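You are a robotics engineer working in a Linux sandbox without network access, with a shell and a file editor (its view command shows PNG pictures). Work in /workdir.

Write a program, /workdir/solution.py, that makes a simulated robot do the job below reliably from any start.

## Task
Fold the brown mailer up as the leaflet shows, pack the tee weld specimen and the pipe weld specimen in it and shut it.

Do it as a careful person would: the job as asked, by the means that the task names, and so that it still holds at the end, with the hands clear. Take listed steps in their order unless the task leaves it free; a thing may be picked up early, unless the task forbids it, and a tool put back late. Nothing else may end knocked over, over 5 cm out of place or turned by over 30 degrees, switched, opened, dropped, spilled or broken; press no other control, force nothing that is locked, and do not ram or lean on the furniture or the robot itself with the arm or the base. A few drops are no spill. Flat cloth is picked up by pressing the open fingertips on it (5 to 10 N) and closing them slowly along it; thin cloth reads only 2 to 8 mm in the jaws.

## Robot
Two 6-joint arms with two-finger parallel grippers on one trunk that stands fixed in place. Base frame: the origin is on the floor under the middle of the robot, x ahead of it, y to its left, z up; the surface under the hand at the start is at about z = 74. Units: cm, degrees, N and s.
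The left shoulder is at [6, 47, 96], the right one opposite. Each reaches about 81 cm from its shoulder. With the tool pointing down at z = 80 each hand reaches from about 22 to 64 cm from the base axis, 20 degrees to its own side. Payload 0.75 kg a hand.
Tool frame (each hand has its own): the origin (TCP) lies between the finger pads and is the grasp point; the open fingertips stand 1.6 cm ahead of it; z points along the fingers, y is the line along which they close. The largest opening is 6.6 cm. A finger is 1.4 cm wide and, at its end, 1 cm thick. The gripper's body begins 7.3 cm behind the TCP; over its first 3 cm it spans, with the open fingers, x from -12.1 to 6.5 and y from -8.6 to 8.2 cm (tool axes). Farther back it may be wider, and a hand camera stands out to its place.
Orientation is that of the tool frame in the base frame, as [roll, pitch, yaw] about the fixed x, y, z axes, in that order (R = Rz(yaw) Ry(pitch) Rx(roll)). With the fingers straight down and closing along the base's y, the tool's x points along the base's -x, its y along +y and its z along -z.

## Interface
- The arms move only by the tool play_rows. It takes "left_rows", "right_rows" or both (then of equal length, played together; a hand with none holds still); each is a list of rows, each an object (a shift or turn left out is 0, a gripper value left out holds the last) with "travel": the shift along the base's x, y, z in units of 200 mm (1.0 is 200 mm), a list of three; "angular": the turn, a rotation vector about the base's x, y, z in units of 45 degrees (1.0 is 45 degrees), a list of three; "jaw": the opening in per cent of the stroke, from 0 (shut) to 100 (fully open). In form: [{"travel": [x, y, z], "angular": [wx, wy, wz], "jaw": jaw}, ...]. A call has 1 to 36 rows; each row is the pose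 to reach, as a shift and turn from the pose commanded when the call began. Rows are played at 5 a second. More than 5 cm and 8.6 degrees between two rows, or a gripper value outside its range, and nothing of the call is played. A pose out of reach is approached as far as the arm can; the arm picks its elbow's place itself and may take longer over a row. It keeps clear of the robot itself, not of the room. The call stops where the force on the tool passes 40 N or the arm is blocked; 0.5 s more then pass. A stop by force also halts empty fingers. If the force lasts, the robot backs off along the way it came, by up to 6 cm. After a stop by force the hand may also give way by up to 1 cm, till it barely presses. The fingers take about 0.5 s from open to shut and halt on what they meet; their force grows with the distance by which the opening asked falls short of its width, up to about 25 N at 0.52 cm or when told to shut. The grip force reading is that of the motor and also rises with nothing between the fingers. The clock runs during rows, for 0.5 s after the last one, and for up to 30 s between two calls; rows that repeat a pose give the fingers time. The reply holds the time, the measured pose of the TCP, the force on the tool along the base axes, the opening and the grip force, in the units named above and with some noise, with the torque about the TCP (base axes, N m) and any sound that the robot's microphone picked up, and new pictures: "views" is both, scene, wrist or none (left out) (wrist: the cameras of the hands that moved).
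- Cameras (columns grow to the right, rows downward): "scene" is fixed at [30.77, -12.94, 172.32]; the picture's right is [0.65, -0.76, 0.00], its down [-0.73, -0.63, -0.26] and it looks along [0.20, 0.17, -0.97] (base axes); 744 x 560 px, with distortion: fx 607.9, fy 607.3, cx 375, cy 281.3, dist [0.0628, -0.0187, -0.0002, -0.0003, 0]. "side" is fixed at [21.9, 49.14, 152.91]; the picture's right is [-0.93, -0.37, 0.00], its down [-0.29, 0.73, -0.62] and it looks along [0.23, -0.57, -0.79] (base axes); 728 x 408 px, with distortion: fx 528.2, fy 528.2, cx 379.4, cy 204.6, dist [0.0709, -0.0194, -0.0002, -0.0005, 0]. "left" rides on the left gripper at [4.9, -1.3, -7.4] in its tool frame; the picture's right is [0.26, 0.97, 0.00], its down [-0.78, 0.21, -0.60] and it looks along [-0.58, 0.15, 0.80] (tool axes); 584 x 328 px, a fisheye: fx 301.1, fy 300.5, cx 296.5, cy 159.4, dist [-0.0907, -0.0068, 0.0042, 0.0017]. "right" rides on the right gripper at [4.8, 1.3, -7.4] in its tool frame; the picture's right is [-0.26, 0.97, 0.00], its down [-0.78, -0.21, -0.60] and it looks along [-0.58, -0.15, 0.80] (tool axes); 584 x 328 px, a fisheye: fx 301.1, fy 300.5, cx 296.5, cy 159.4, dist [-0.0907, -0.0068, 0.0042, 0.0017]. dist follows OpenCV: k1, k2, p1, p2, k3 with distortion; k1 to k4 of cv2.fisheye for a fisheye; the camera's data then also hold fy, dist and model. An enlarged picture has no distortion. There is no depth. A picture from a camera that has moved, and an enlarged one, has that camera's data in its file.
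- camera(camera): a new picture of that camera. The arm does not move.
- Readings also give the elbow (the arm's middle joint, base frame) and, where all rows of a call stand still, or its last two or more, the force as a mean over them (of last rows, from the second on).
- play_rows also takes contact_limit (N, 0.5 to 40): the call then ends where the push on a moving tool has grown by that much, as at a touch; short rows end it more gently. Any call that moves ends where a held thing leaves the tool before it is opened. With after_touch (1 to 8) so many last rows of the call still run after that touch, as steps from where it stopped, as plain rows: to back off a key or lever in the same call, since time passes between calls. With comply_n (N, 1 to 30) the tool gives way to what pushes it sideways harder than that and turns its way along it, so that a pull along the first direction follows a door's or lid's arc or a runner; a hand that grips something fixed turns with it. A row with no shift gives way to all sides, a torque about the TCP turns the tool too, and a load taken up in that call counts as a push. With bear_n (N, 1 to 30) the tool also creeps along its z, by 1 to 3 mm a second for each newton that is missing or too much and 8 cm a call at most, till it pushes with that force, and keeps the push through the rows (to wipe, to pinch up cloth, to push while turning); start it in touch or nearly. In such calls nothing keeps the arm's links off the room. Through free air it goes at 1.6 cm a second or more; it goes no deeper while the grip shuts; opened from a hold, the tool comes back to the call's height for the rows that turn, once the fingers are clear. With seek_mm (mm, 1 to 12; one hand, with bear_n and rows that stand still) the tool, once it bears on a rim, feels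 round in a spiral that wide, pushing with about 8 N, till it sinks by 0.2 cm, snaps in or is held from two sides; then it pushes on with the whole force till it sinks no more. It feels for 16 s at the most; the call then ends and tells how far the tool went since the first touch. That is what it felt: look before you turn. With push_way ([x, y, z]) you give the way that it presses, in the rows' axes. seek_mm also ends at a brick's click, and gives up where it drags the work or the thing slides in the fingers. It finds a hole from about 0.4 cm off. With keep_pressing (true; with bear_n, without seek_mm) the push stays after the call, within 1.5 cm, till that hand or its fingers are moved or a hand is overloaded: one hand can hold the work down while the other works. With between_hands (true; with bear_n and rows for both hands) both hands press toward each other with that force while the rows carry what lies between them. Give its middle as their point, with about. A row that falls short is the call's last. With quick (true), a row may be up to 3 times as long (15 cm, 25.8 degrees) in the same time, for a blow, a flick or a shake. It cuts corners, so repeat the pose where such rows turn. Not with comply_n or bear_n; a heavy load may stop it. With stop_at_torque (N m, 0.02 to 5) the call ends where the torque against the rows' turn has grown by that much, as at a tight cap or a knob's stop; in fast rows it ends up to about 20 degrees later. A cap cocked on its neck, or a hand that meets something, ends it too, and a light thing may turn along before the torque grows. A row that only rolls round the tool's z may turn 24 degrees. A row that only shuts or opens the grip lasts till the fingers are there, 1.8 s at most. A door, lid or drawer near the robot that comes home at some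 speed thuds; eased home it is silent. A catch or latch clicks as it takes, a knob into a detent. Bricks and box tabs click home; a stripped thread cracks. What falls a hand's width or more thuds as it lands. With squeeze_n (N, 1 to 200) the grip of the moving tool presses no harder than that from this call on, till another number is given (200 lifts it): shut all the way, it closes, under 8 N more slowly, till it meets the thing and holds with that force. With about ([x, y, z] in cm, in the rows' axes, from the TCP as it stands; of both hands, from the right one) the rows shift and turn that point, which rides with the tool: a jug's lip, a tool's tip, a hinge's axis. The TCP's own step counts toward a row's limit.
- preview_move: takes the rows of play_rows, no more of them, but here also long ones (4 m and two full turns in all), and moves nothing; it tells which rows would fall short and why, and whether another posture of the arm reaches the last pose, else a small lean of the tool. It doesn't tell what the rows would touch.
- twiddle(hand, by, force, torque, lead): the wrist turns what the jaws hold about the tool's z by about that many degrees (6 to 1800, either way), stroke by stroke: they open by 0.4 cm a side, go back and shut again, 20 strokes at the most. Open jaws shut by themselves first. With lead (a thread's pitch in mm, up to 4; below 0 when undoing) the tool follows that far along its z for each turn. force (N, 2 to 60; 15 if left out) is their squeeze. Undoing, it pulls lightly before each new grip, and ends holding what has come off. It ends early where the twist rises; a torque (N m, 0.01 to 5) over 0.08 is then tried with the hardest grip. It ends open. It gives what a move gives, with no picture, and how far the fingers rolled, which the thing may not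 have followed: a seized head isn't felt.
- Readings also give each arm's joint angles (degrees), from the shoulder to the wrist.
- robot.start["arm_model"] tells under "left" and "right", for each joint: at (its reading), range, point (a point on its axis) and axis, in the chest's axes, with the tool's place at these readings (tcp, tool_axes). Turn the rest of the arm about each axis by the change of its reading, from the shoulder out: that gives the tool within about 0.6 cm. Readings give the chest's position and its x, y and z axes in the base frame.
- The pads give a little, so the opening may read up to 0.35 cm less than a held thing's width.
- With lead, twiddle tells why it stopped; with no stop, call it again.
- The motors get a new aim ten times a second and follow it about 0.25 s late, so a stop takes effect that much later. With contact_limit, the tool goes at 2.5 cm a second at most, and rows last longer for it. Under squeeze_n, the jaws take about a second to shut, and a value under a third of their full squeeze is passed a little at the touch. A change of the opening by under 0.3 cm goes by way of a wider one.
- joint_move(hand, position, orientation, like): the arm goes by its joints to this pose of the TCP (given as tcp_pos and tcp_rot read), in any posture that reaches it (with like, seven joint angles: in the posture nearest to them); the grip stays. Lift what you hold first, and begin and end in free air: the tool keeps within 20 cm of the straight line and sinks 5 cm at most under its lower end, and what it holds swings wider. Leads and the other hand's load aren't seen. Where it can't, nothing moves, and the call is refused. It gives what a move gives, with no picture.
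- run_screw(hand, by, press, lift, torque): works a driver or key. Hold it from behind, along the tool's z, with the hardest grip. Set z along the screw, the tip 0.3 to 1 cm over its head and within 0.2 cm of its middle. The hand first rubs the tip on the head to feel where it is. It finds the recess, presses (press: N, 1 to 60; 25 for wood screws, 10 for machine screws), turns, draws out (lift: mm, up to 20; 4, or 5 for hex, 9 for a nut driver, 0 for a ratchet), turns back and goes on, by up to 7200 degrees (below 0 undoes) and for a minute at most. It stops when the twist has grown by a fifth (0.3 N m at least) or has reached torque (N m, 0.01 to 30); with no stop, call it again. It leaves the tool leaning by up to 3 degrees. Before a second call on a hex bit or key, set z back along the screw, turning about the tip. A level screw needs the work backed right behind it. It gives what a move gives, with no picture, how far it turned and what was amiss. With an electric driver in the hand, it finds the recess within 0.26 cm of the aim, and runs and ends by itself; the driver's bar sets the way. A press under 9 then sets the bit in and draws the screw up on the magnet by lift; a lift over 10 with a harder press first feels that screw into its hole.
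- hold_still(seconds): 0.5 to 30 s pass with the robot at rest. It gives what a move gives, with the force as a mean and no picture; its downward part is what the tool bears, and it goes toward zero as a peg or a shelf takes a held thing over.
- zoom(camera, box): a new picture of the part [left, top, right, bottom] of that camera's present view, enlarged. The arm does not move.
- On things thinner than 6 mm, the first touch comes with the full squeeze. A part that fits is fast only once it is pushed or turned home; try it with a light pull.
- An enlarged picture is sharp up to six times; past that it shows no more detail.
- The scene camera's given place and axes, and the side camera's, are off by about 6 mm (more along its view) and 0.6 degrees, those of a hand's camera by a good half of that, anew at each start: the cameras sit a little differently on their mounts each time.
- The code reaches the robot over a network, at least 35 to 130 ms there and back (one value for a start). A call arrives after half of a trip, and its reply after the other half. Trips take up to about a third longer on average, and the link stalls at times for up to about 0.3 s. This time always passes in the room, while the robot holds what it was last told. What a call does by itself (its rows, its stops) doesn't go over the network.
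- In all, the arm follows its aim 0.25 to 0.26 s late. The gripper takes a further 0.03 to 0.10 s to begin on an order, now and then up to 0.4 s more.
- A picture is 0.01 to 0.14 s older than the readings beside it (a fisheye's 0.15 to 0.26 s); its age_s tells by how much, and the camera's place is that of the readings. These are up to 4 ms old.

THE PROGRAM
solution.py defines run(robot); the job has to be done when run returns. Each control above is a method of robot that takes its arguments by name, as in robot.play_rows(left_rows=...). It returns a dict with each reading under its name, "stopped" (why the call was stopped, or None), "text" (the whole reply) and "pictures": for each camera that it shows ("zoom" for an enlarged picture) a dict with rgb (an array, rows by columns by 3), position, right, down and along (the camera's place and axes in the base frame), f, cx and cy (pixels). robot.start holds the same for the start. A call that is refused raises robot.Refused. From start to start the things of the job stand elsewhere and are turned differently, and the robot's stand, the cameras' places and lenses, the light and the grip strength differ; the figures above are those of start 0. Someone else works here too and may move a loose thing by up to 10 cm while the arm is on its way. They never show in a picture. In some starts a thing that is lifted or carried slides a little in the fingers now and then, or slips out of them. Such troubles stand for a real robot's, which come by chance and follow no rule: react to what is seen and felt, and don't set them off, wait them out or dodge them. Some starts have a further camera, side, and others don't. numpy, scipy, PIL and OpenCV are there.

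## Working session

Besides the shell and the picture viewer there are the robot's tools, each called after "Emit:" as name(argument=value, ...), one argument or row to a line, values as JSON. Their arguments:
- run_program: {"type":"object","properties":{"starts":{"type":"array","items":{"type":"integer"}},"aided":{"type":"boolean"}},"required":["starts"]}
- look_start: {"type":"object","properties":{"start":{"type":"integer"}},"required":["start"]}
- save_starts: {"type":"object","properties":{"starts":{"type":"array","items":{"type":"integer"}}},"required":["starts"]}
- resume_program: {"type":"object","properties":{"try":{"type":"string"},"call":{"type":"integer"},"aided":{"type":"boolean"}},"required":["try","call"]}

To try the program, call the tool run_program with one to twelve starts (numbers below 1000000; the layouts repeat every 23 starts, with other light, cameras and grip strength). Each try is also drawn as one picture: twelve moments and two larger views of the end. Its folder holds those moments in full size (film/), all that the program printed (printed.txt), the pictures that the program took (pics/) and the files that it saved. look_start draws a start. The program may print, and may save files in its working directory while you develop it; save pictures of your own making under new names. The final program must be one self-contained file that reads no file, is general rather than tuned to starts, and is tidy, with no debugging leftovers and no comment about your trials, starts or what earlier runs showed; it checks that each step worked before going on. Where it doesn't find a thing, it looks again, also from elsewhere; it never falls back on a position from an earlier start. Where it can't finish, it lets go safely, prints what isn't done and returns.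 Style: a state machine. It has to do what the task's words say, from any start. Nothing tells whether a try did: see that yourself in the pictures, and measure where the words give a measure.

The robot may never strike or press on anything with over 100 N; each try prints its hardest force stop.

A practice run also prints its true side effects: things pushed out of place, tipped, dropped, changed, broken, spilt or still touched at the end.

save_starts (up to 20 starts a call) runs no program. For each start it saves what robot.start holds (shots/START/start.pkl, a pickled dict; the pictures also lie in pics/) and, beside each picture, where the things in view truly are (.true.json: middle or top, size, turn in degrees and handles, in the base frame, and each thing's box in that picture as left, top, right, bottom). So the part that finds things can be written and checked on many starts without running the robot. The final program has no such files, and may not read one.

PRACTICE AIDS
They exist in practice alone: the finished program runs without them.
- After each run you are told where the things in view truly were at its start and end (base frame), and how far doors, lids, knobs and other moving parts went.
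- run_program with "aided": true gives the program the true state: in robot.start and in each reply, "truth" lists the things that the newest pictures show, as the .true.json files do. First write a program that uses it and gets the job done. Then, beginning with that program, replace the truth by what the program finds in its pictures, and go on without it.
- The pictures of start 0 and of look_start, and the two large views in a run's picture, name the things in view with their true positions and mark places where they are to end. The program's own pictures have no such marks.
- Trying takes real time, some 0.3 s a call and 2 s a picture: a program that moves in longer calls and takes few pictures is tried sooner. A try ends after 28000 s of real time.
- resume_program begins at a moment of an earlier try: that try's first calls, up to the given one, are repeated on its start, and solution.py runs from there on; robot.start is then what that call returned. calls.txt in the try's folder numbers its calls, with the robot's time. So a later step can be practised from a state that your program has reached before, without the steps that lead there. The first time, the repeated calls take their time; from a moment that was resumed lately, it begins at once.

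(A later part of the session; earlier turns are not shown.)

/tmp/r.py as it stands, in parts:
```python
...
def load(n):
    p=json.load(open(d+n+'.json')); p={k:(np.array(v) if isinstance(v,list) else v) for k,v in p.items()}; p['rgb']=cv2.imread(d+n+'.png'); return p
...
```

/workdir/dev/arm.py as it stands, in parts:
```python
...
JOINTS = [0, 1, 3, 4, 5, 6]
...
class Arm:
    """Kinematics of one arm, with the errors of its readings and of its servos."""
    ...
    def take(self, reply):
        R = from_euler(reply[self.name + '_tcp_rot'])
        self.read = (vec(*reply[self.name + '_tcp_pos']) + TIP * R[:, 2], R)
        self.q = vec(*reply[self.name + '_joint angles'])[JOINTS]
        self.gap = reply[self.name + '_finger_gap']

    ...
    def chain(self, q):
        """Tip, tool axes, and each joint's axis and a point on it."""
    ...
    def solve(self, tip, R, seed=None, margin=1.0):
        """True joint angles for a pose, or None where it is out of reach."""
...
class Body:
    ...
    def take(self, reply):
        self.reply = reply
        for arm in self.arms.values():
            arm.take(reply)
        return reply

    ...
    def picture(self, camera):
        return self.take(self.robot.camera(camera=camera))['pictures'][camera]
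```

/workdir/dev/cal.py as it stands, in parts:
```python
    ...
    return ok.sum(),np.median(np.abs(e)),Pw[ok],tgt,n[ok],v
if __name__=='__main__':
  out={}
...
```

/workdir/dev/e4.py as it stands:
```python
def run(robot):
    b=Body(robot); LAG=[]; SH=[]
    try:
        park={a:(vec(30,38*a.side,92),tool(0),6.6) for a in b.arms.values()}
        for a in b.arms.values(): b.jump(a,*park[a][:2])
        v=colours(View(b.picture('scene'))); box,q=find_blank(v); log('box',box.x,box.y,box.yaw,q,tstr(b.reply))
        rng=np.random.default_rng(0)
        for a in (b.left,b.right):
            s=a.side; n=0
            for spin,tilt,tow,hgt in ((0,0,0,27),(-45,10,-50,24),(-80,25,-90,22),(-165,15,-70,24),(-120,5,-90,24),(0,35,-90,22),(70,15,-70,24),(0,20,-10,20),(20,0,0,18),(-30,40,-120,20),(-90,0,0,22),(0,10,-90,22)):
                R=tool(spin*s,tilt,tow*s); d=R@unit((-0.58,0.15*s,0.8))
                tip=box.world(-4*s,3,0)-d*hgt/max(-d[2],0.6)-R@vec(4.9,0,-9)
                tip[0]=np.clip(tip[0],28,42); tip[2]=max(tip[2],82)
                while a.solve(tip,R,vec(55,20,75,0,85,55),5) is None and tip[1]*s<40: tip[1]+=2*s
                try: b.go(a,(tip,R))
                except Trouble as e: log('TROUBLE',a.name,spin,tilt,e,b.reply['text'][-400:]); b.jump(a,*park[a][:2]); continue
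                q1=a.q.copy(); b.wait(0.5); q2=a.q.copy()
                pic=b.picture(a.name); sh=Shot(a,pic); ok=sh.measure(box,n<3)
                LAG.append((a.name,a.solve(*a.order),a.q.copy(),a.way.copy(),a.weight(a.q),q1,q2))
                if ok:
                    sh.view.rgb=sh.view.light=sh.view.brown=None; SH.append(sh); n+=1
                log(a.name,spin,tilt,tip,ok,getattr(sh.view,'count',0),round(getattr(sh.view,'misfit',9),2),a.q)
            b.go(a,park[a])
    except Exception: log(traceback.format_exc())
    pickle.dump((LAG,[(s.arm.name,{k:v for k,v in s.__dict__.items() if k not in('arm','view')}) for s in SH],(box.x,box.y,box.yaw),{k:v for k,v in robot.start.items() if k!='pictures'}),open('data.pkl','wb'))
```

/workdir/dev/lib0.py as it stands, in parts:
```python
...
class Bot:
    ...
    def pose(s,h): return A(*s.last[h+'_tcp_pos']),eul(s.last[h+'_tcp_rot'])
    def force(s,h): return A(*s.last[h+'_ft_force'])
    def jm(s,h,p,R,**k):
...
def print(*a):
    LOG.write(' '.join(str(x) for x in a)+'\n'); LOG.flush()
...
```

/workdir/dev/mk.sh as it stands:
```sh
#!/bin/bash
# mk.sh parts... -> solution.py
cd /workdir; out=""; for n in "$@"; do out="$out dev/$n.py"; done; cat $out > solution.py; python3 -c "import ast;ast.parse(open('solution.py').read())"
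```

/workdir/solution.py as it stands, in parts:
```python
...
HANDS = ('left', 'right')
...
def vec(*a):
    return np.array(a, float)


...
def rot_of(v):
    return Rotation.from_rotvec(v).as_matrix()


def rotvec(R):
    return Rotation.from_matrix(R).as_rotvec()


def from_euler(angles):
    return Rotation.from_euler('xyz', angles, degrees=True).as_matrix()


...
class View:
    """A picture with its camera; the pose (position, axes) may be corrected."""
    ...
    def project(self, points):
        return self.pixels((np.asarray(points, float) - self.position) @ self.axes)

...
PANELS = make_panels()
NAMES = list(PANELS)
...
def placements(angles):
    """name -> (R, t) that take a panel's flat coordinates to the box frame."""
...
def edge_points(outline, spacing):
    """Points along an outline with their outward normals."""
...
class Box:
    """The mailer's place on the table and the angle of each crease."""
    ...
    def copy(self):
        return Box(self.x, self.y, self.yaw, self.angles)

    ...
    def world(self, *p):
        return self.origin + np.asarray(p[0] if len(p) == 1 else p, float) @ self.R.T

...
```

Emit:
run_program(
  starts=[14,1,8,13,19,22],
  aided=true,
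)

```text
start 14: the program crashed; ended at 4 s after 3 calls; force stops 0; side effects: none; picture: runs/015_start14/film.png
truly, at the start (base frame, cm): brown mailer middle [36.5, -0.2, 74.1], turned -88.0 degrees; tee weld specimen middle [54.1, -17.2, 74.8], turned -37.0 degrees; brown mailer inside top [36.9, -0.1, 74.3], turned -88.0 degrees; pipe weld specimen middle [53.1, 17.1, 74.8], turned 166.0 degrees; brown mailer left outer wall middle [36.0, 12.1, 74.1], turned to -0.0 degrees (shut 90.0, open 0.0); brown mailer left wall top middle [35.9, 15.4, 74.1], turned to -0.0 degrees (shut 90.0, open 0.0); brown mailer left back ear middle [44.0, 11.4, 74.1], turned to 0.0 degrees (shut 90.0, open 0.0); brown mailer left inner wall middle [35.8, 18.6, 74.1], turned to -0.0 degrees (shut 90.0, open 0.0); brown mailer left front ear middle [28.1, 10.8, 74.1], turned to -0.0 degrees (shut 90.0, open 0.0); brown mailer left lid wing middle [52.2, 10.8, 74.1], turned to 0.0 degrees (shut 90.0, open 0.0); brown mailer back wall middle [44.6, 0.2, 74.1], turned to -0.0 degrees (shut 90.0, open 0.0); brown mailer front wall middle [28.5, -0.5, 74.1], turned to -0.0 degrees (shut 90.0, open 0.0); brown mailer right front ear middle [29.0, -11.7, 74.1], turned to -0.0 degrees (shut 90.0, open 0.0); brown mailer right wall top middle [37.1, -15.7, 74.1], turned to -0.0 degrees (shut 90.0, open 0.0); brown mailer right inner wall middle [37.3, -18.9, 74.1], turned to -0.0 degrees (shut 90.0, open 0.0); brown mailer lid middle [52.6, 0.5, 74.1], turned to -0.0 degrees (shut 90.0, open 0.0)
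truly, at the end (base frame, cm): brown mailer middle [36.5, -0.2, 74.1], turned -88.0 degrees; tee weld specimen middle [54.1, -17.2, 74.8], turned -37.0 degrees; brown mailer inside top [36.9, -0.1, 74.3], turned -88.0 degrees; pipe weld specimen middle [53.1, 17.1, 74.8], turned 166.0 degrees; brown mailer left inner wall middle [35.8, 18.6, 74.1], turned to -0.0 degrees (shut 90.0, open 0.0); brown mailer right inner wall middle [37.3, -18.9, 74.1], turned to -0.0 degrees (shut 90.0, open 0.0); brown mailer left wall top middle [35.9, 15.4, 74.1], turned to -0.0 degrees (shut 90.0, open 0.0); brown mailer right wall top middle [37.1, -15.7, 74.1], turned to -0.0 degrees (shut 90.0, open 0.0); brown mailer left outer wall middle [36.0, 12.1, 74.1], turned to -0.0 degrees (shut 90.0, open 0.0); brown mailer right front ear middle [29.0, -11.7, 74.1], turned to -0.0 degrees (shut 90.0, open 0.0); brown mailer right outer wall middle [37.0, -12.4, 74.1], turned to -0.0 degrees (shut 90.0, open 0.0); brown mailer left front ear middle [28.1, 10.8, 74.1], turned to -0.0 degrees (shut 90.0, open 0.0); brown mailer left back ear middle [44.0, 11.4, 74.1], turned to 0.0 degrees (shut 90.0, open 0.0); brown mailer right back ear middle [44.9, -11.1, 74.1], turned to 0.0 degrees (shut 90.0, open 0.0); brown mailer left lid wing middle [52.2, 10.8, 74.1], turned to 0.0 degrees (shut 90.0, open 0.0); brown mailer right lid wing middle [53.0, -9.9, 74.1], turned to 0.0 degrees (shut 90.0, open 0.0)
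truly, parts that move: brown mailer left outer wall turns from 90 (shut) to 0 (open) degrees: -0 at the start, -0 to -0 on the way, -0 at the end; brown mailer left wall top turns from 90 (shut) to 0 (open) degrees: -0 at the start, -0 to -0 on the way, -0 at the end; brown mailer left back ear turns from 90 (shut) to 0 (open) degrees: 0 at the start, 0 to 0 on the way, 0 at the end; brown mailer left inner wall turns from 90 (shut) to 0 (open) degrees: -0 at the start, -0 to -0 on the way, -0 at the end; brown mailer left front ear turns from 90 (shut) to 0 (open) degrees: -0 at the start, -0 to -0 on the way, -0 at the end; brown mailer left lid wing turns from 90 (shut) to 0 (open) degrees: 0 at the start, 0 to 0 on the way, 0 at the end; brown mailer back wall turns from 90 (shut) to 0 (open) degrees: -0 at the start, -0 to -0 on the way, -0 at the end; brown mailer front wall turns from 90 (shut) to 0 (open) degrees: -0 at the start, -0 to -0 on the way, -0 at the end
Traceback (most recent call last):
  File "solution.py", line 665, in run
    pickle.dump((LAG,[(s.arm.name,{k:v for k,v in s.__dict__.items() if k not in('arm','view')}) for s in SH],(box.x,box.y,box.yaw),{k:v for k,v in robot.start.items() if k!='pictures'}),open('data.pkl','wb'))
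                                                                                                               ^^^
UnboundLocalError: cannot access local variable 'box' where it is not associated with a value

start 1: the program crashed; ended at 4 s after 3 calls; force stops 0; side effects: none; picture: runs/015_start1/film.png
truly, at the start (base frame, cm): brown mailer middle [26.6, -9.0, 74.1], turned -60.0 degrees; tee weld specimen middle [42.5, -25.8, 74.8], turned -11.0 degrees; brown mailer inside top [26.9, -8.8, 74.3], turned -60.0 degrees; pipe weld specimen middle [40.9, 13.0, 74.8], turned -50.0 degrees; brown mailer right inner wall middle [36.1, -25.3, 74.1], turned to -0.0 degrees (shut 90.0, open 0.0); brown mailer left back ear middle [27.8, 4.7, 74.1], turned to 0.0 degrees (shut 90.0, open 0.0); brown mailer right wall top middle [34.4, -22.5, 74.1], turned to -0.0 degrees (shut 90.0, open 0.0); brown mailer left lid wing middle [35.2, 8.0, 74.1], turned to 0.0 degrees (shut 90.0, open 0.0); brown mailer left outer wall middle [20.4, 1.6, 74.1], turned to -0.0 degrees (shut 90.0, open 0.0); brown mailer left wall top middle [18.7, 4.4, 74.1], turned to -0.0 degrees (shut 90.0, open 0.0); brown mailer left inner wall middle [17.1, 7.2, 74.1], turned to -0.0 degrees (shut 90.0, open 0.0); brown mailer right outer wall middle [32.8, -19.7, 74.1], turned to -0.0 degrees (shut 90.0, open 0.0); brown mailer back wall middle [33.6, -4.9, 74.1], turned to -0.0 degrees (shut 90.0, open 0.0); brown mailer right back ear middle [39.1, -14.7, 74.1], turned to 0.0 degrees (shut 90.0, open 0.0); brown mailer lid middle [40.4, -0.9, 74.1], turned to -0.0 degrees (shut 90.0, open 0.0); brown mailer right front ear middle [25.4, -22.8, 74.1], turned to -0.0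 degrees (shut 90.0, open 0.0)
truly, at the end (base frame, cm): brown mailer middle [26.6, -9.0, 74.1], turned -60.0 degrees; tee weld specimen middle [42.5, -25.8, 74.8], turned -11.0 degrees; brown mailer inside top [26.9, -8.8, 74.3], turned -60.0 degrees; pipe weld specimen middle [40.9, 13.0, 74.8], turned -50.0 degrees; brown mailer right inner wall middle [36.1, -25.3, 74.1], turned to -0.0 degrees (shut 90.0, open 0.0); brown mailer right front ear middle [25.4, -22.8, 74.1], turned to -0.0 degrees (shut 90.0, open 0.0); brown mailer right wall top middle [34.4, -22.5, 74.1], turned to -0.0 degrees (shut 90.0, open 0.0); brown mailer right outer wall middle [32.8, -19.7, 74.1], turned to -0.0 degrees (shut 90.0, open 0.0); brown mailer right back ear middle [39.1, -14.7, 74.1], turned to 0.0 degrees (shut 90.0, open 0.0); brown mailer front wall middle [19.6, -13.1, 74.1], turned to 0.0 degrees (shut 90.0, open 0.0); brown mailer left lid wing middle [35.2, 8.0, 74.1], turned to 0.0 degrees (shut 90.0, open 0.0); brown mailer right lid wing middle [45.7, -9.9, 74.1], turned to 0.0 degrees (shut 90.0, open 0.0); brown mailer back wall middle [33.6, -4.9, 74.1], turned to -0.0 degrees (shut 90.0, open 0.0); brown mailer left back ear middle [27.8, 4.7, 74.1], turned to 0.0 degrees (shut 90.0, open 0.0); brown mailer left inner wall middle [17.1, 7.2, 74.1], turned to -0.0 degrees (shut 90.0, open 0.0); brown mailer left wall top middle [18.7, 4.4, 74.1], turned to -0.0 degrees (shut 90.0, open 0.0)
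truly, parts that move: brown mailer right inner wall turns from 90 (shut) to 0 (open) degrees: -0 at the start, -0 to -0 on the way, -0 at the end; brown mailer left back ear turns from 90 (shut) to 0 (open) degrees: 0 at the start, 0 to 0 on the way, 0 at the end; brown mailer right wall top turns from 90 (shut) to 0 (open) degrees: -0 at the start, -0 to -0 on the way, -0 at the end; brown mailer left lid wing turns from 90 (shut) to 0 (open) degrees: 0 at the start, 0 to 0 on the way, 0 at the end; brown mailer left outer wall turns from 90 (shut) to 0 (open) degrees: -0 at the start, -0 to -0 on the way, -0 at the end; brown mailer left wall top turns from 90 (shut) to 0 (open) degrees: -0 at the start, -0 to -0 on the way, -0 at the end; brown mailer left inner wall turns from 90 (shut) to 0 (open) degrees: -0 at the start, -0 to -0 on the way, -0 at the end; brown mailer right outer wall turns from 90 (shut) to 0 (open) degrees: -0 at the start, -0 to -0 on the way, -0 at the end
Traceback (most recent call last):
  File "solution.py", line 665, in run
    pickle.dump((LAG,[(s.arm.name,{k:v for k,v in s.__dict__.items() if k not in('arm','view')}) for s in SH],(box.x,box.y,box.yaw),{k:v for k,v in robot.start.items() if k!='pictures'}),open('data.pkl','wb'))
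                                                                                                               ^^^
UnboundLocalError: cannot access local variable 'box' where it is not associated with a value

start 8: the program crashed; ended at 4 s after 3 calls; force stops 0; side effects: none; picture: runs/015_start8/film.png
truly, at the start (base frame, cm): brown mailer middle [38.0, -0.8, 74.1], turned -160.0 degrees; tee weld specimen middle [40.0, -31.9, 74.8], turned 20.0 degrees; brown mailer inside top [38.1, -1.2, 74.3], turned -160.0 degrees; pipe weld specimen middle [69.5, 18.9, 74.8], turned 9.0 degrees; short square tube offcut middle [62.2, 87.7, 106.1], turned 135.0 degrees; medium square tube offcut middle [60.1, 95.5, 107.1], turned 127.0 degrees; brown mailer right lid wing middle [33.6, -19.4, 74.1], turned to 0.0 degrees (shut 90.0, open 0.0); brown mailer lid middle [43.4, -15.9, 74.1], turned to -0.0 degrees (shut 90.0, open 0.0); brown mailer tuck flap middle [45.9, -23.1, 74.1], turned to -0.0 degrees (shut 90.0, open 0.0); brown mailer right back ear middle [30.1, -12.1, 74.1], turned to 0.0 degrees (shut 90.0, open 0.0); brown mailer back wall middle [40.7, -8.5, 74.1], turned to -0.0 degrees (shut 90.0, open 0.0); brown mailer left lid wing middle [53.1, -12.5, 74.1], turned to 0.0 degrees (shut 90.0, open 0.0); brown mailer right outer wall middle [26.4, -5.0, 74.1], turned to -0.0 degrees (shut 90.0, open 0.0); brown mailer right wall top middle [23.3, -6.1, 74.1], turned to -0.0 degrees (shut 90.0, open 0.0); brown mailer right inner wall middle [20.3, -7.1, 74.1], turned to -0.0 degrees (shut 90.0, open 0.0); brown mailer left back ear middle [51.2, -4.5, 74.1], turned to 0.0 degrees (shut 90.0, open 0.0)
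truly, at the end (base frame, cm): brown mailer middle [38.0, -0.8, 74.1], turned -160.0 degrees; tee weld specimen middle [40.0, -31.9, 74.8], turned 20.0 degrees; brown mailer inside top [38.1, -1.2, 74.3], turned -160.0 degrees; pipe weld specimen middle [69.5, 18.9, 74.8], turned 9.0 degrees; brown mailer right lid wing middle [33.6, -19.4, 74.1], turned to 0.0 degrees (shut 90.0, open 0.0); brown mailer tuck flap middle [45.9, -23.1, 74.1], turned to -0.0 degrees (shut 90.0, open 0.0); brown mailer lid middle [43.4, -15.9, 74.1], turned to -0.0 degrees (shut 90.0, open 0.0); brown mailer right back ear middle [30.1, -12.1, 74.1], turned to 0.0 degrees (shut 90.0, open 0.0); brown mailer back wall middle [40.7, -8.5, 74.1], turned to -0.0 degrees (shut 90.0, open 0.0); brown mailer front wall middle [35.3, 6.8, 74.1], turned to 0.0 degrees (shut 90.0, open 0.0); brown mailer left front ear middle [45.9, 10.4, 74.1], turned to -0.0 degrees (shut 90.0, open 0.0); brown mailer right inner wall middle [20.3, -7.1, 74.1], turned to -0.0 degrees (shut 90.0, open 0.0); brown mailer right wall top middle [23.3, -6.1, 74.1], turned to -0.0 degrees (shut 90.0, open 0.0); brown mailer right outer wall middle [26.4, -5.0, 74.1], turned to -0.0 degrees (shut 90.0, open 0.0); brown mailer left lid wing middle [53.1, -12.5, 74.1], turned to 0.0 degrees (shut 90.0, open 0.0); mailer leaflet middle [68.4, -31.1, 87.3], turned -131.0 degrees
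truly, parts that move: brown mailer right lid wing turns from 90 (shut) to 0 (open) degrees: 0 at the start, 0 to 0 on the way, 0 at the end; brown mailer lid turns from 90 (shut) to 0 (open) degrees: -0 at the start, -0 to -0 on the way, -0 at the end; brown mailer tuck flap turns from 90 (shut) to 0 (open) degrees: -0 at the start, -0 to -0 on the way, -0 at the end; brown mailer right back ear turns from 90 (shut) to 0 (open) degrees: 0 at the start, 0 to 0 on the way, 0 at the end; brown mailer back wall turns from 90 (shut) to 0 (open) degrees: -0 at the start, -0 to -0 on the way, -0 at the end; brown mailer left lid wing turns from 90 (shut) to 0 (open) degrees: 0 at the start, 0 to 0 on the way, 0 at the end; brown mailer right outer wall turns from 90 (shut) to 0 (open) degrees: -0 at the start, -0 to -0 on the way, -0 at the end; brown mailer right wall top turns from 90 (shut) to 0 (open) degrees: -0 at the start, -0 to -0 on the way, -0 at the end
Traceback (most recent call last):
  File "solution.py", line 665, in run
    pickle.dump((LAG,[(s.arm.name,{k:v for k,v in s.__dict__.items() if k not in('arm','view')}) for s in SH],(box.x,box.y,box.yaw),{k:v for k,v in robot.start.items() if k!='pictures'}),open('data.pkl','wb'))
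                                                                                                               ^^^
UnboundLocalError: cannot access local variable 'box' where it is not associated with a value

start 13: the program crashed; ended at 4 s after 3 calls; force stops 0; side effects: none; picture: runs/015_start13/film.png
truly, at the start (base frame, cm): brown mailer middle [28.5, -14.4, 74.1], turned -96.0 degrees; tee weld specimen middle [36.3, -38.5, 74.8], turned -56.0 degrees; brown mailer inside top [28.9, -14.4, 74.3], turned -96.0 degrees; pipe weld specimen middle [54.8, 16.4, 74.8], turned 127.0 degrees; brown mailer left wall top middle [30.1, 1.1, 74.1], turned to -0.0 degrees (shut 90.0, open 0.0); brown mailer left inner wall middle [30.4, 4.3, 74.1], turned to -0.0 degrees (shut 90.0, open 0.0); brown mailer left outer wall middle [29.7, -2.2, 74.1], turned to -0.0 degrees (shut 90.0, open 0.0); brown mailer left front ear middle [21.7, -2.4, 74.1], turned to -0.0 degrees (shut 90.0, open 0.0); brown mailer left back ear middle [37.6, -4.0, 74.1], turned to 0.0 degrees (shut 90.0, open 0.0); brown mailer right inner wall middle [26.7, -33.1, 74.1], turned to -0.0 degrees (shut 90.0, open 0.0); brown mailer right back ear middle [35.3, -26.4, 74.1], turned to 0.0 degrees (shut 90.0, open 0.0); brown mailer right lid wing middle [43.5, -26.3, 74.1], turned to 0.0 degrees (shut 90.0, open 0.0); brown mailer right wall top middle [27.0, -29.9, 74.1], turned to -0.0 degrees (shut 90.0, open 0.0); brown mailer right outer wall middle [27.3, -26.6, 74.1], turned to -0.0 degrees (shut 90.0, open 0.0); brown mailer front wall middle [20.5, -13.6, 74.1], turned to 0.0 degrees (shut 90.0, open 0.0); brown mailer left lid wing middle [45.5, -5.7,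 74.1], turned to 0.0 degrees (shut 90.0, open 0.0)
truly, at the end (base frame, cm): brown mailer middle [28.5, -14.4, 74.1], turned -96.0 degrees; tee weld specimen middle [36.3, -38.5, 74.8], turned -56.0 degrees; brown mailer inside top [28.9, -14.4, 74.3], turned -96.0 degrees; pipe weld specimen middle [54.8, 16.4, 74.8], turned 127.0 degrees; brown mailer right inner wall middle [26.7, -33.1, 74.1], turned to -0.0 degrees (shut 90.0, open 0.0); brown mailer right wall top middle [27.0, -29.9, 74.1], turned to -0.0 degrees (shut 90.0, open 0.0); brown mailer right outer wall middle [27.3, -26.6, 74.1], turned to -0.0 degrees (shut 90.0, open 0.0); brown mailer right back ear middle [35.3, -26.4, 74.1], turned to 0.0 degrees (shut 90.0, open 0.0); brown mailer right front ear middle [19.5, -24.8, 74.1], turned to -0.0 degrees (shut 90.0, open 0.0); brown mailer right lid wing middle [43.5, -26.3, 74.1], turned to 0.0 degrees (shut 90.0, open 0.0); brown mailer back wall middle [36.6, -15.2, 74.1], turned to -0.0 degrees (shut 90.0, open 0.0); brown mailer front wall middle [20.5, -13.6, 74.1], turned to 0.0 degrees (shut 90.0, open 0.0); brown mailer lid middle [44.5, -16.0, 74.1], turned to -0.0 degrees (shut 90.0, open 0.0); brown mailer tuck flap middle [52.0, -16.7, 74.1], turned to -0.0 degrees (shut 90.0, open 0.0); brown mailer left inner wall middle [30.4, 4.3, 74.1], turned to -0.0 degrees (shut 90.0, open 0.0); brown mailer left back ear middle [37.6, -4.0, 74.1], turned to 0.0 degrees (shut 90.0, open 0.0)
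truly, parts that move: brown mailer left wall top turns from 90 (shut) to 0 (open) degrees: -0 at the start, -0 to -0 on the way, -0 at the end; brown mailer left inner wall turns from 90 (shut) to 0 (open) degrees: -0 at the start, -0 to -0 on the way, -0 at the end; brown mailer left outer wall turns from 90 (shut) to 0 (open) degrees: -0 at the start, -0 to -0 on the way, -0 at the end; brown mailer left front ear turns from 90 (shut) to 0 (open) degrees: -0 at the start, -0 to -0 on the way, -0 at the end; brown mailer left back ear turns from 90 (shut) to 0 (open) degrees: 0 at the start, 0 to 0 on the way, 0 at the end; brown mailer right inner wall turns from 90 (shut) to 0 (open) degrees: -0 at the start, -0 to -0 on the way, -0 at the end; brown mailer right back ear turns from 90 (shut) to 0 (open) degrees: 0 at the start, 0 to 0 on the way, 0 at the end; brown mailer right lid wing turns from 90 (shut) to 0 (open) degrees: 0 at the start, 0 to 0 on the way, 0 at the end
Traceback (most recent call last):
  File "solution.py", line 665, in run
    pickle.dump((LAG,[(s.arm.name,{k:v for k,v in s.__dict__.items() if k not in('arm','view')}) for s in SH],(box.x,box.y,box.yaw),{k:v for k,v in robot.start.items() if k!='pictures'}),open('data.pkl','wb'))
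                                                                                                               ^^^
UnboundLocalError: cannot access local variable 'box' where it is not associated with a value

start 19: the program crashed; ended at 4 s after 3 calls; force stops 0; side effects: none; picture: runs/015_start19/film.png
truly, at the start (base frame, cm): brown mailer middle [30.4, -4.3, 74.1], turned -79.0 degrees; tee weld specimen middle [57.7, -27.1, 74.8], turned 175.0 degrees; brown mailer inside top [30.8, -4.3, 74.3], turned -79.0 degrees; pipe weld specimen middle [58.2, 26.0, 74.8], turned 164.0 degrees; monitor power key middle [49.2, -64.4, 102.2], slid to -0.0 (shut 0.0, open 0.2); screen lift column middle [41.3, -94.7, 93.3], slid to -0.0 (shut -5.0, open 15.0); teaching monitor middle [32.7, -91.5, 121.9], turned to 0.0 degrees (shut -8.0, open 3.0)
truly, at the end (base frame, cm): brown mailer middle [30.4, -4.3, 74.1], turned -79.0 degrees; tee weld specimen middle [57.7, -27.1, 74.8], turned 175.0 degrees; brown mailer inside top [30.8, -4.3, 74.3], turned -79.0 degrees; pipe weld specimen middle [58.2, 26.0, 74.8], turned 164.0 degrees; brown mailer right inner wall middle [34.0, -22.8, 74.1], turned to -0.0 degrees (shut 90.0, open 0.0); brown mailer right wall top middle [33.4, -19.6, 74.1], turned to -0.0 degrees (shut 90.0, open 0.0); brown mailer right front ear middle [24.8, -16.9, 74.1], turned to -0.0 degrees (shut 90.0, open 0.0); brown mailer right outer wall middle [32.8, -16.4, 74.1], turned to -0.0 degrees (shut 90.0, open 0.0); brown mailer left inner wall middle [26.8, 14.1, 74.1], turned to -0.0 degrees (shut 90.0, open 0.0); brown mailer right back ear middle [40.4, -13.9, 74.1], turned to 0.0 degrees (shut 90.0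, open 0.0); monitor power key middle [49.2, -64.4, 102.2], slid to -0.0 (shut 0.0, open 0.2); brown mailer left wall top middle [27.5, 11.0, 74.1], turned to -0.0 degrees (shut 90.0, open 0.0); brown mailer left outer wall middle [28.1, 7.7, 74.1], turned to -0.0 degrees (shut 90.0, open 0.0); brown mailer left back ear middle [36.1, 8.2, 74.1], turned to 0.0 degrees (shut 90.0, open 0.0); brown mailer right lid wing middle [48.2, -11.4, 74.1], turned to 0.0 degrees (shut 90.0, open 0.0); brown mailer left lid wing middle [44.2, 8.9, 74.1], turned to 0.0 degrees (shut 90.0, open 0.0)
truly, parts that move: monitor power key slides from 0 (shut) to 2 (open) mm: -0 at the start, -0 to -0 on the way, -0 at the end; screen lift column slides from -50 (shut) to 150 (open) mm: -0 at the start, -0 to -0 on the way, -0 at the end; teaching monitor turns from -8 (shut) to 3 (open) degrees: 0 at the start, 0 to 0 on the way, 0 at the end; brown mailer left inner wall turns from 90 (shut) to 0 (open) degrees: -0 at the start, -0 to -0 on the way, -0 at the end; brown mailer left wall top turns from 90 (shut) to 0 (open) degrees: -0 at the start, -0 to -0 on the way, -0 at the end; brown mailer left outer wall turns from 90 (shut) to 0 (open) degrees: -0 at the start, -0 to -0 on the way, -0 at the end; brown mailer left back ear turns from 90 (shut) to 0 (open) degrees: 0 at the start, 0 to 0 on the way, 0 at the end; brown mailer left lid wing turns from 90 (shut) to 0 (open) degrees: 0 at the start, 0 to 0 on the way, 0 at the end
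Traceback (most recent call last):
  File "solution.py", line 665, in run
    pickle.dump((LAG,[(s.arm.name,{k:v for k,v in s.__dict__.items() if k not in('arm','view')}) for s in SH],(box.x,box.y,box.yaw),{k:v for k,v in robot.start.items() if k!='pictures'}),open('data.pkl','wb'))
                                                                                                               ^^^
UnboundLocalError: cannot access local variable 'box' where it is not associated with a value

start 22: the program crashed; ended at 4 s after 3 calls; force stops 0; side effects: none; picture: runs/015_start22/film.png
truly, at the start (base frame, cm): brown mailer middle [33.3, 7.0, 74.1], turned -60.0 degrees; tee weld specimen middle [58.5, -15.7, 74.8], turned -97.0 degrees; brown mailer inside top [33.6, 7.2, 74.3], turned -60.0 degrees; pipe weld specimen middle [57.7, 33.8, 74.8], turned 127.0 degrees; brown mailer left lid wing middle [41.9, 24.1, 74.1], turned to 0.0 degrees (shut 90.0, open 0.0); brown mailer right front ear middle [32.1, -6.7, 74.1], turned to -0.0 degrees (shut 90.0, open 0.0); brown mailer left back ear middle [34.5, 20.8, 74.1], turned to 0.0 degrees (shut 90.0, open 0.0); brown mailer right wall top middle [41.2, -6.4, 74.1], turned to -0.0 degrees (shut 90.0, open 0.0); brown mailer right outer wall middle [39.5, -3.6, 74.1], turned to -0.0 degrees (shut 90.0, open 0.0); brown mailer tuck flap middle [53.7, 19.0, 74.1], turned to -0.0 degrees (shut 90.0, open 0.0); brown mailer right inner wall middle [42.8, -9.2, 74.1], turned to -0.0 degrees (shut 90.0, open 0.0); brown mailer lid middle [47.1, 15.2, 74.1], turned to -0.0 degrees (shut 90.0, open 0.0); brown mailer front wall middle [26.3, 3.0, 74.1], turned to 0.0 degrees (shut 90.0, open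 0.0); brown mailer right back ear middle [45.8, 1.4, 74.1], turned to 0.0 degrees (shut 90.0, open 0.0); brown mailer back wall middle [40.3, 11.1, 74.1], turned to -0.0 degrees (shut 90.0, open 0.0); brown mailer left inner wall middle [23.8, 23.2, 74.1], turned to -0.0 degrees (shut 90.0, open 0.0)
truly, at the end (base frame, cm): brown mailer middle [33.3, 7.0, 74.1], turned -60.0 degrees; tee weld specimen middle [58.5, -15.7, 74.8], turned -97.0 degrees; brown mailer inside top [33.6, 7.2, 74.3], turned -60.0 degrees; pipe weld specimen middle [57.7, 33.8, 74.8], turned 127.0 degrees; brown mailer left inner wall middle [23.8, 23.2, 74.1], turned to -0.0 degrees (shut 90.0, open 0.0); brown mailer left back ear middle [34.5, 20.8, 74.1], turned to 0.0 degrees (shut 90.0, open 0.0); brown mailer left wall top middle [25.4, 20.5, 74.1], turned to -0.0 degrees (shut 90.0, open 0.0); brown mailer left lid wing middle [41.9, 24.1, 74.1], turned to 0.0 degrees (shut 90.0, open 0.0); brown mailer left outer wall middle [27.1, 17.6, 74.1], turned to -0.0 degrees (shut 90.0, open 0.0); brown mailer left front ear middle [20.7, 12.7, 74.1], turned to -0.0 degrees (shut 90.0, open 0.0); brown mailer lid middle [47.1, 15.2, 74.1], turned to -0.0 degrees (shut 90.0, open 0.0); brown mailer back wall middle [40.3, 11.1, 74.1], turned to -0.0 degrees (shut 90.0, open 0.0); brown mailer tuck flap middle [53.7, 19.0, 74.1], turned to -0.0 degrees (shut 90.0, open 0.0); brown mailer right front ear middle [32.1, -6.7, 74.1], turned to -0.0 degrees (shut 90.0, open 0.0); brown mailer right inner wall middle [42.8, -9.2, 74.1], turned to -0.0 degrees (shut 90.0, open 0.0); brown mailer right wall top middle [41.2, -6.4, 74.1], turned to -0.0 degrees (shut 90.0, open 0.0)
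truly, parts that move: brown mailer left lid wing turns from 90 (shut) to 0 (open) degrees: 0 at the start, 0 to 0 on the way, 0 at the end; brown mailer right front ear turns from 90 (shut) to 0 (open) degrees: -0 at the start, -0 to -0 on the way, -0 at the end; brown mailer left back ear turns from 90 (shut) to 0 (open) degrees: 0 at the start, 0 to 0 on the way, 0 at the end; brown mailer right wall top turns from 90 (shut) to 0 (open) degrees: -0 at the start, -0 to -0 on the way, -0 at the end; brown mailer right outer wall turns from 90 (shut) to 0 (open) degrees: -0 at the start, -0 to -0 on the way, -0 at the end; brown mailer tuck flap turns from 90 (shut) to 0 (open) degrees: -0 at the start, -0 to -0 on the way, -0 at the end; brown mailer right inner wall turns from 90 (shut) to 0 (open) degrees: -0 at the start, -0 to -0 on the way, -0 at the end; brown mailer lid turns from 90 (shut) to 0 (open) degrees: -0 at the start, -0 to -0 on the way, -0 at the end
Traceback (most recent call last):
  File "solution.py", line 665, in run
    pickle.dump((LAG,[(s.arm.name,{k:v for k,v in s.__dict__.items() if k not in('arm','view')}) for s in SH],(box.x,box.y,box.yaw),{k:v for k,v in robot.start.items() if k!='pictures'}),open('data.pkl','wb'))
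                                                                                                               ^^^
UnboundLocalError: cannot access local variable 'box' where it is not associated with a value
```

```bash
cd /workdir && python3 - <<'E'
s=open('dev/arm.py').read()
s=s.replace("return self.take(self.robot.camera(camera=camera))['pictures'][camera]","self.seen = self.robot.camera(camera=camera)\n        return self.seen['pictures'][camera]")
open('dev/arm.py','w').write(s)
E
sed -i 's/q,tstr(b.reply))/q,tstr(b.seen))/' dev/e4.py
cat > dev/mock.py <<'E'
"""Kinematic stand-in: python3 dev/mock.py START  (runs solution.py in w/mock)"""
import sys,os,pickle,json,copy
os.makedirs('/workdir/w/mock',exist_ok=True); os.chdir('/workdir/w/mock')
G={'__name__':'sol'}; exec(compile(open('/workdir/solution.py').read(),'solution.py','exec'),G); globals().update({k:v for k,v in G.items() if not k.startswith('__')})
class Refused(Exception): pass
class Mock:
    Refused=Refused
    def __init__(s,st):
        s.start=pickle.load(open(f'/workdir/shots/{st}/start.pkl','rb')); s.t=0; s.n=0; s.np=0
        s.things=json.load(open(f'/workdir/shots/{st}/pics/000_scene.true.json'))['things']; s.start['truth']=s.things
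        t=[t for t in s.things if t['name']=='brown mailer'][0]; s.box=Box(*t['centre'][:2],t['yaw'])
        s.a={h:Arm(h,s.start) for h in HANDS}; s.cmd={h:a.read for h,a in s.a.items()}; s.q={h:a.q.copy() for h,a in s.a.items()}; s.jaw={h:6.6 for h in HANDS}
        s.mount={}
        for h,a in s.a.items():
            v=View(s.start['pictures'][h]); p,R=a.read; s.mount[h]=((v.position-p)@R,R.T@v.axes)
        s.trace=[]
    def reply(s,text=''):
        r=dict(stopped=None,text=text,clock=s.t,pictures={},truth=s.things); s.n+=1
        for h,a in s.a.items():
            p,R=a.chain(s.q[h])[:2]; p[2]=max(p[2],74.0+1.0*abs(R[2,1])*(1+s.jaw[h]/2)+0.7*abs(R[2,0]))
            r.update({h+'_tcp_pos':list(p-1.6*R[:,2]),h+'_tcp_rot':list(Rotation.from_matrix(R).as_euler('xyz',degrees=True)),h+'_joint angles':list(np.insert(s.q[h],2,0)),h+'_finger_gap':s.jaw[h],h+'_ft_force':[0,0,0],h+'_gripper_force':0})
        return r
    def joint_move(s,hand,position,orientation,like=None):
        R=from_euler(orientation); p=vec(*position)+1.6*R[:,2]; q=s.a[hand].solve(p,R,vec(*like)[JOINTS],0)
        assert q is not None; s.q[hand]=q; s.cmd[hand]=(p,R); s.t+=2; return s.reply()
    def play_rows(s,left_rows=None,right_rows=None,views=None,**k):
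        json.dumps([left_rows,right_rows,k]); out={}
        for h,rows in (('left',left_rows),('right',right_rows)):
            if rows is None: continue
            assert 1<=len(rows)<=36; p0,R0=s.cmd[h]; p0=p0-1.6*R0[:,2]; pl,Rl=p0,R0; out[h]=[]
            for r in rows:
                p=p0+20*vec(*r['travel']); R=rot_of(np.radians(45*vec(*r['angular'])))@R0
                assert np.linalg.norm(p-pl)<=5 and np.degrees(np.linalg.norm(rotvec(R@Rl.T)))<=8.6,'row too long'; pl,Rl=p,R
                q=s.a[h].solve(p+1.6*R[:,2],R,s.q[h],0); assert q is not None,('reach',h,p); s.q[h]=q; s.jaw[h]=r['jaw']*.066; s.cmd[h]=(p+1.6*R[:,2],R); out[h].append((*s.cmd[h],s.jaw[h],q))
        assert len({len(v) for v in out.values()})==1
        n=len(next(iter(out.values())))
        for i in range(n): s.trace.append({h:out[h][i] if h in out else (*s.cmd[h],s.jaw[h],s.q[h]) for h in HANDS}|{'tag':G.get('TAG',[''])[0],'call':s.n+1})
        s.t+=0.5+0.2*n; r=s.reply()
        if views in('wrist','both'): r['pictures']={h:s.pic(h) for h in out}
        return r
    def hold_still(s,seconds): s.t+=seconds; return s.reply()
    def pic(s,cam,box=None):
        p=dict(s.start['pictures'][cam]); s.np+=1
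        if cam in HANDS:
            t,R=s.a[cam].chain(s.q[cam])[:2]; ax=R@s.mount[cam][1]; p.update(position=t+R@s.mount[cam][0],right=ax[:,0],down=ax[:,1],along=ax[:,2])
        if box is not None:
            k=744/(box[2]-box[0]); p=dict(p,f=p['f']*k,fy=None,cx=(p['cx']-box[0])*k,cy=(p['cy']-box[1])*k,dist=None,model=None,rgb=np.zeros((int((box[3]-box[1])*k),744,3),np.uint8))
        v=View(p); im=np.full_like(p['rgb'],200); pl=placements(s.box.angles)
        for n in NAMES:
            P=s.box.world(edge_points(PANELS[n][3],0.1)[0]@pl[n][0].T+pl[n][1]); cv2.fillPoly(im,[np.round(np.clip(v.project(P),-3e3,3e3)*16).astype(np.int32)],(190,150,100),cv2.LINE_AA,4)
        p['rgb']=im; return p
    def camera(s,camera): s.n+=1; return dict(pictures={camera:s.pic(camera)},text='',truth=s.things)
    def zoom(s,camera,box): s.n+=1; return dict(pictures={'zoom':s.pic(camera,box)},text='',truth=s.things)
m=Mock(int(sys.argv[1])); G['MOCK']=m; G['run'](m); print('calls',m.n,'pictures',m.np,'time',round(m.t))
if os.path.exists('/workdir/dev/clear.py'): exec(open('/workdir/dev/clear.py').read())
E
dev/mk.sh geo arm see cali dbg e4 && python3 dev/mock.py 13 && cat w/mock/log.txt
```

```text
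calls 77 pictures 25 time 90
box 28.399999999999977 -14.600000000000477 -96 0.9371296 (28.5, -14.4, 74.1, -96.0, 0) 
left 0 0 [28. -6. 92.] True 242 0.12 [67.43 53.79 27.28  0.05 98.94 67.42]
left -45 10 [28.   -1.49 89.98] True 276 0.16 [66.74 31.02 73.27 -3.12 66.2  22.74]
left -80 25 [28.   11.42 86.03] True 352 0.13 [ 50.24  10.07 119.01  28.4   34.58 -51.05]
left -165 15 [42.    1.22 89.2 ] True 310 0.14 [  49.92   38.87   61.86    5.56   65.22 -116.81]
left -120 5 [34.5   4.78 89.4 ] True 341 0.13 [ 54.75  30.66  74.54   3.01  70.75 -66.17]
left 0 35 [28.   -6.13 88.63] True 251 0.12 [61.61 28.19 88.19 28.19 35.33 42.47]
left 70 15 [ 30.78 -10.75  88.34] True 200 0.1 [ 66.44  51.76  39.63   0.99  73.61 136.25]
left 0 20 [ 28.   -11.03  86.05] True 225 0.12 [ 75.43  58.1   32.81 -18.31  80.98  77.  ]
left 20 0 [28.   -6.89 83.  ] True 229 0.1 [67.77 56.67 38.95  0.05 84.38 87.74]
left -30 40 [28.   -0.47 87.11] True 298 0.14 [50.76 29.72 91.33 48.12 53.85 -7.07]
left -90 0 [28.    0.11 87.  ] True 319 0.11 [ 64.85  37.    68.08  -0.02  74.97 -25.17]
left 0 10 [ 28.   -10.74  87.14] True 252 0.12 [67.81 56.44 32.1   3.84 82.21 67.56]
right 0 0 [ 28.   -13.83  92.  ] True 253 0.13 [56.44 11.43 99.36  0.04 69.23 56.37]
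right -45 10 [ 28.   -28.34  89.98] True 275 0.12 [ 38.89 -12.33 133.09   2.53  49.48  -7.65]
right -80 25 [ 28.   -41.24  86.03] True 353 0.14 [  -8.62   -9.68  144.07   31.07   53.91 -109.09]
right -165 15 [ 41.55 -31.05  89.2 ] True 299 0.16 [  17.68    6.62  113.55   15.15   51.48 -155.98]
right -120 5 [ 33.66 -34.61  89.4 ] True 355 0.15 [  20.84   -3.93  124.91    5.5    57.35 -102.12]
right 0 35 [ 28.   -23.7   88.63] True 251 0.12 [ 26.43  -6.73 139.01  49.78  42.32 -10.  ]
right 70 15 [ 29.94 -11.08  88.34] True 267 0.1 [ 54.3   11.52 108.55   5.69  45.58 120.76]
right 0 20 [ 28.   -14.8   86.05] True 243 0.13 [ 64.51   8.98 118.8  -24.08  42.89  80.88]
right 20 0 [ 28.   -12.93  83.  ] True 261 0.11 [ 57.14  20.63 104.83   0.06  54.55  77.04]
right -30 40 [ 28.   -29.36  87.11] True 293 0.12 [ 11.05   5.4  130.84  41.73  65.9  -44.25]
right -90 0 [ 28.   -29.94  87.  ] True 319 0.11 [ 37.82  -4.28 130.64  -0.04  53.66 -52.22]
right 0 10 [ 28.   -17.09  87.14] True 255 0.12 [ 49.94   6.51 117.41   8.61  48.73  44.61]
```

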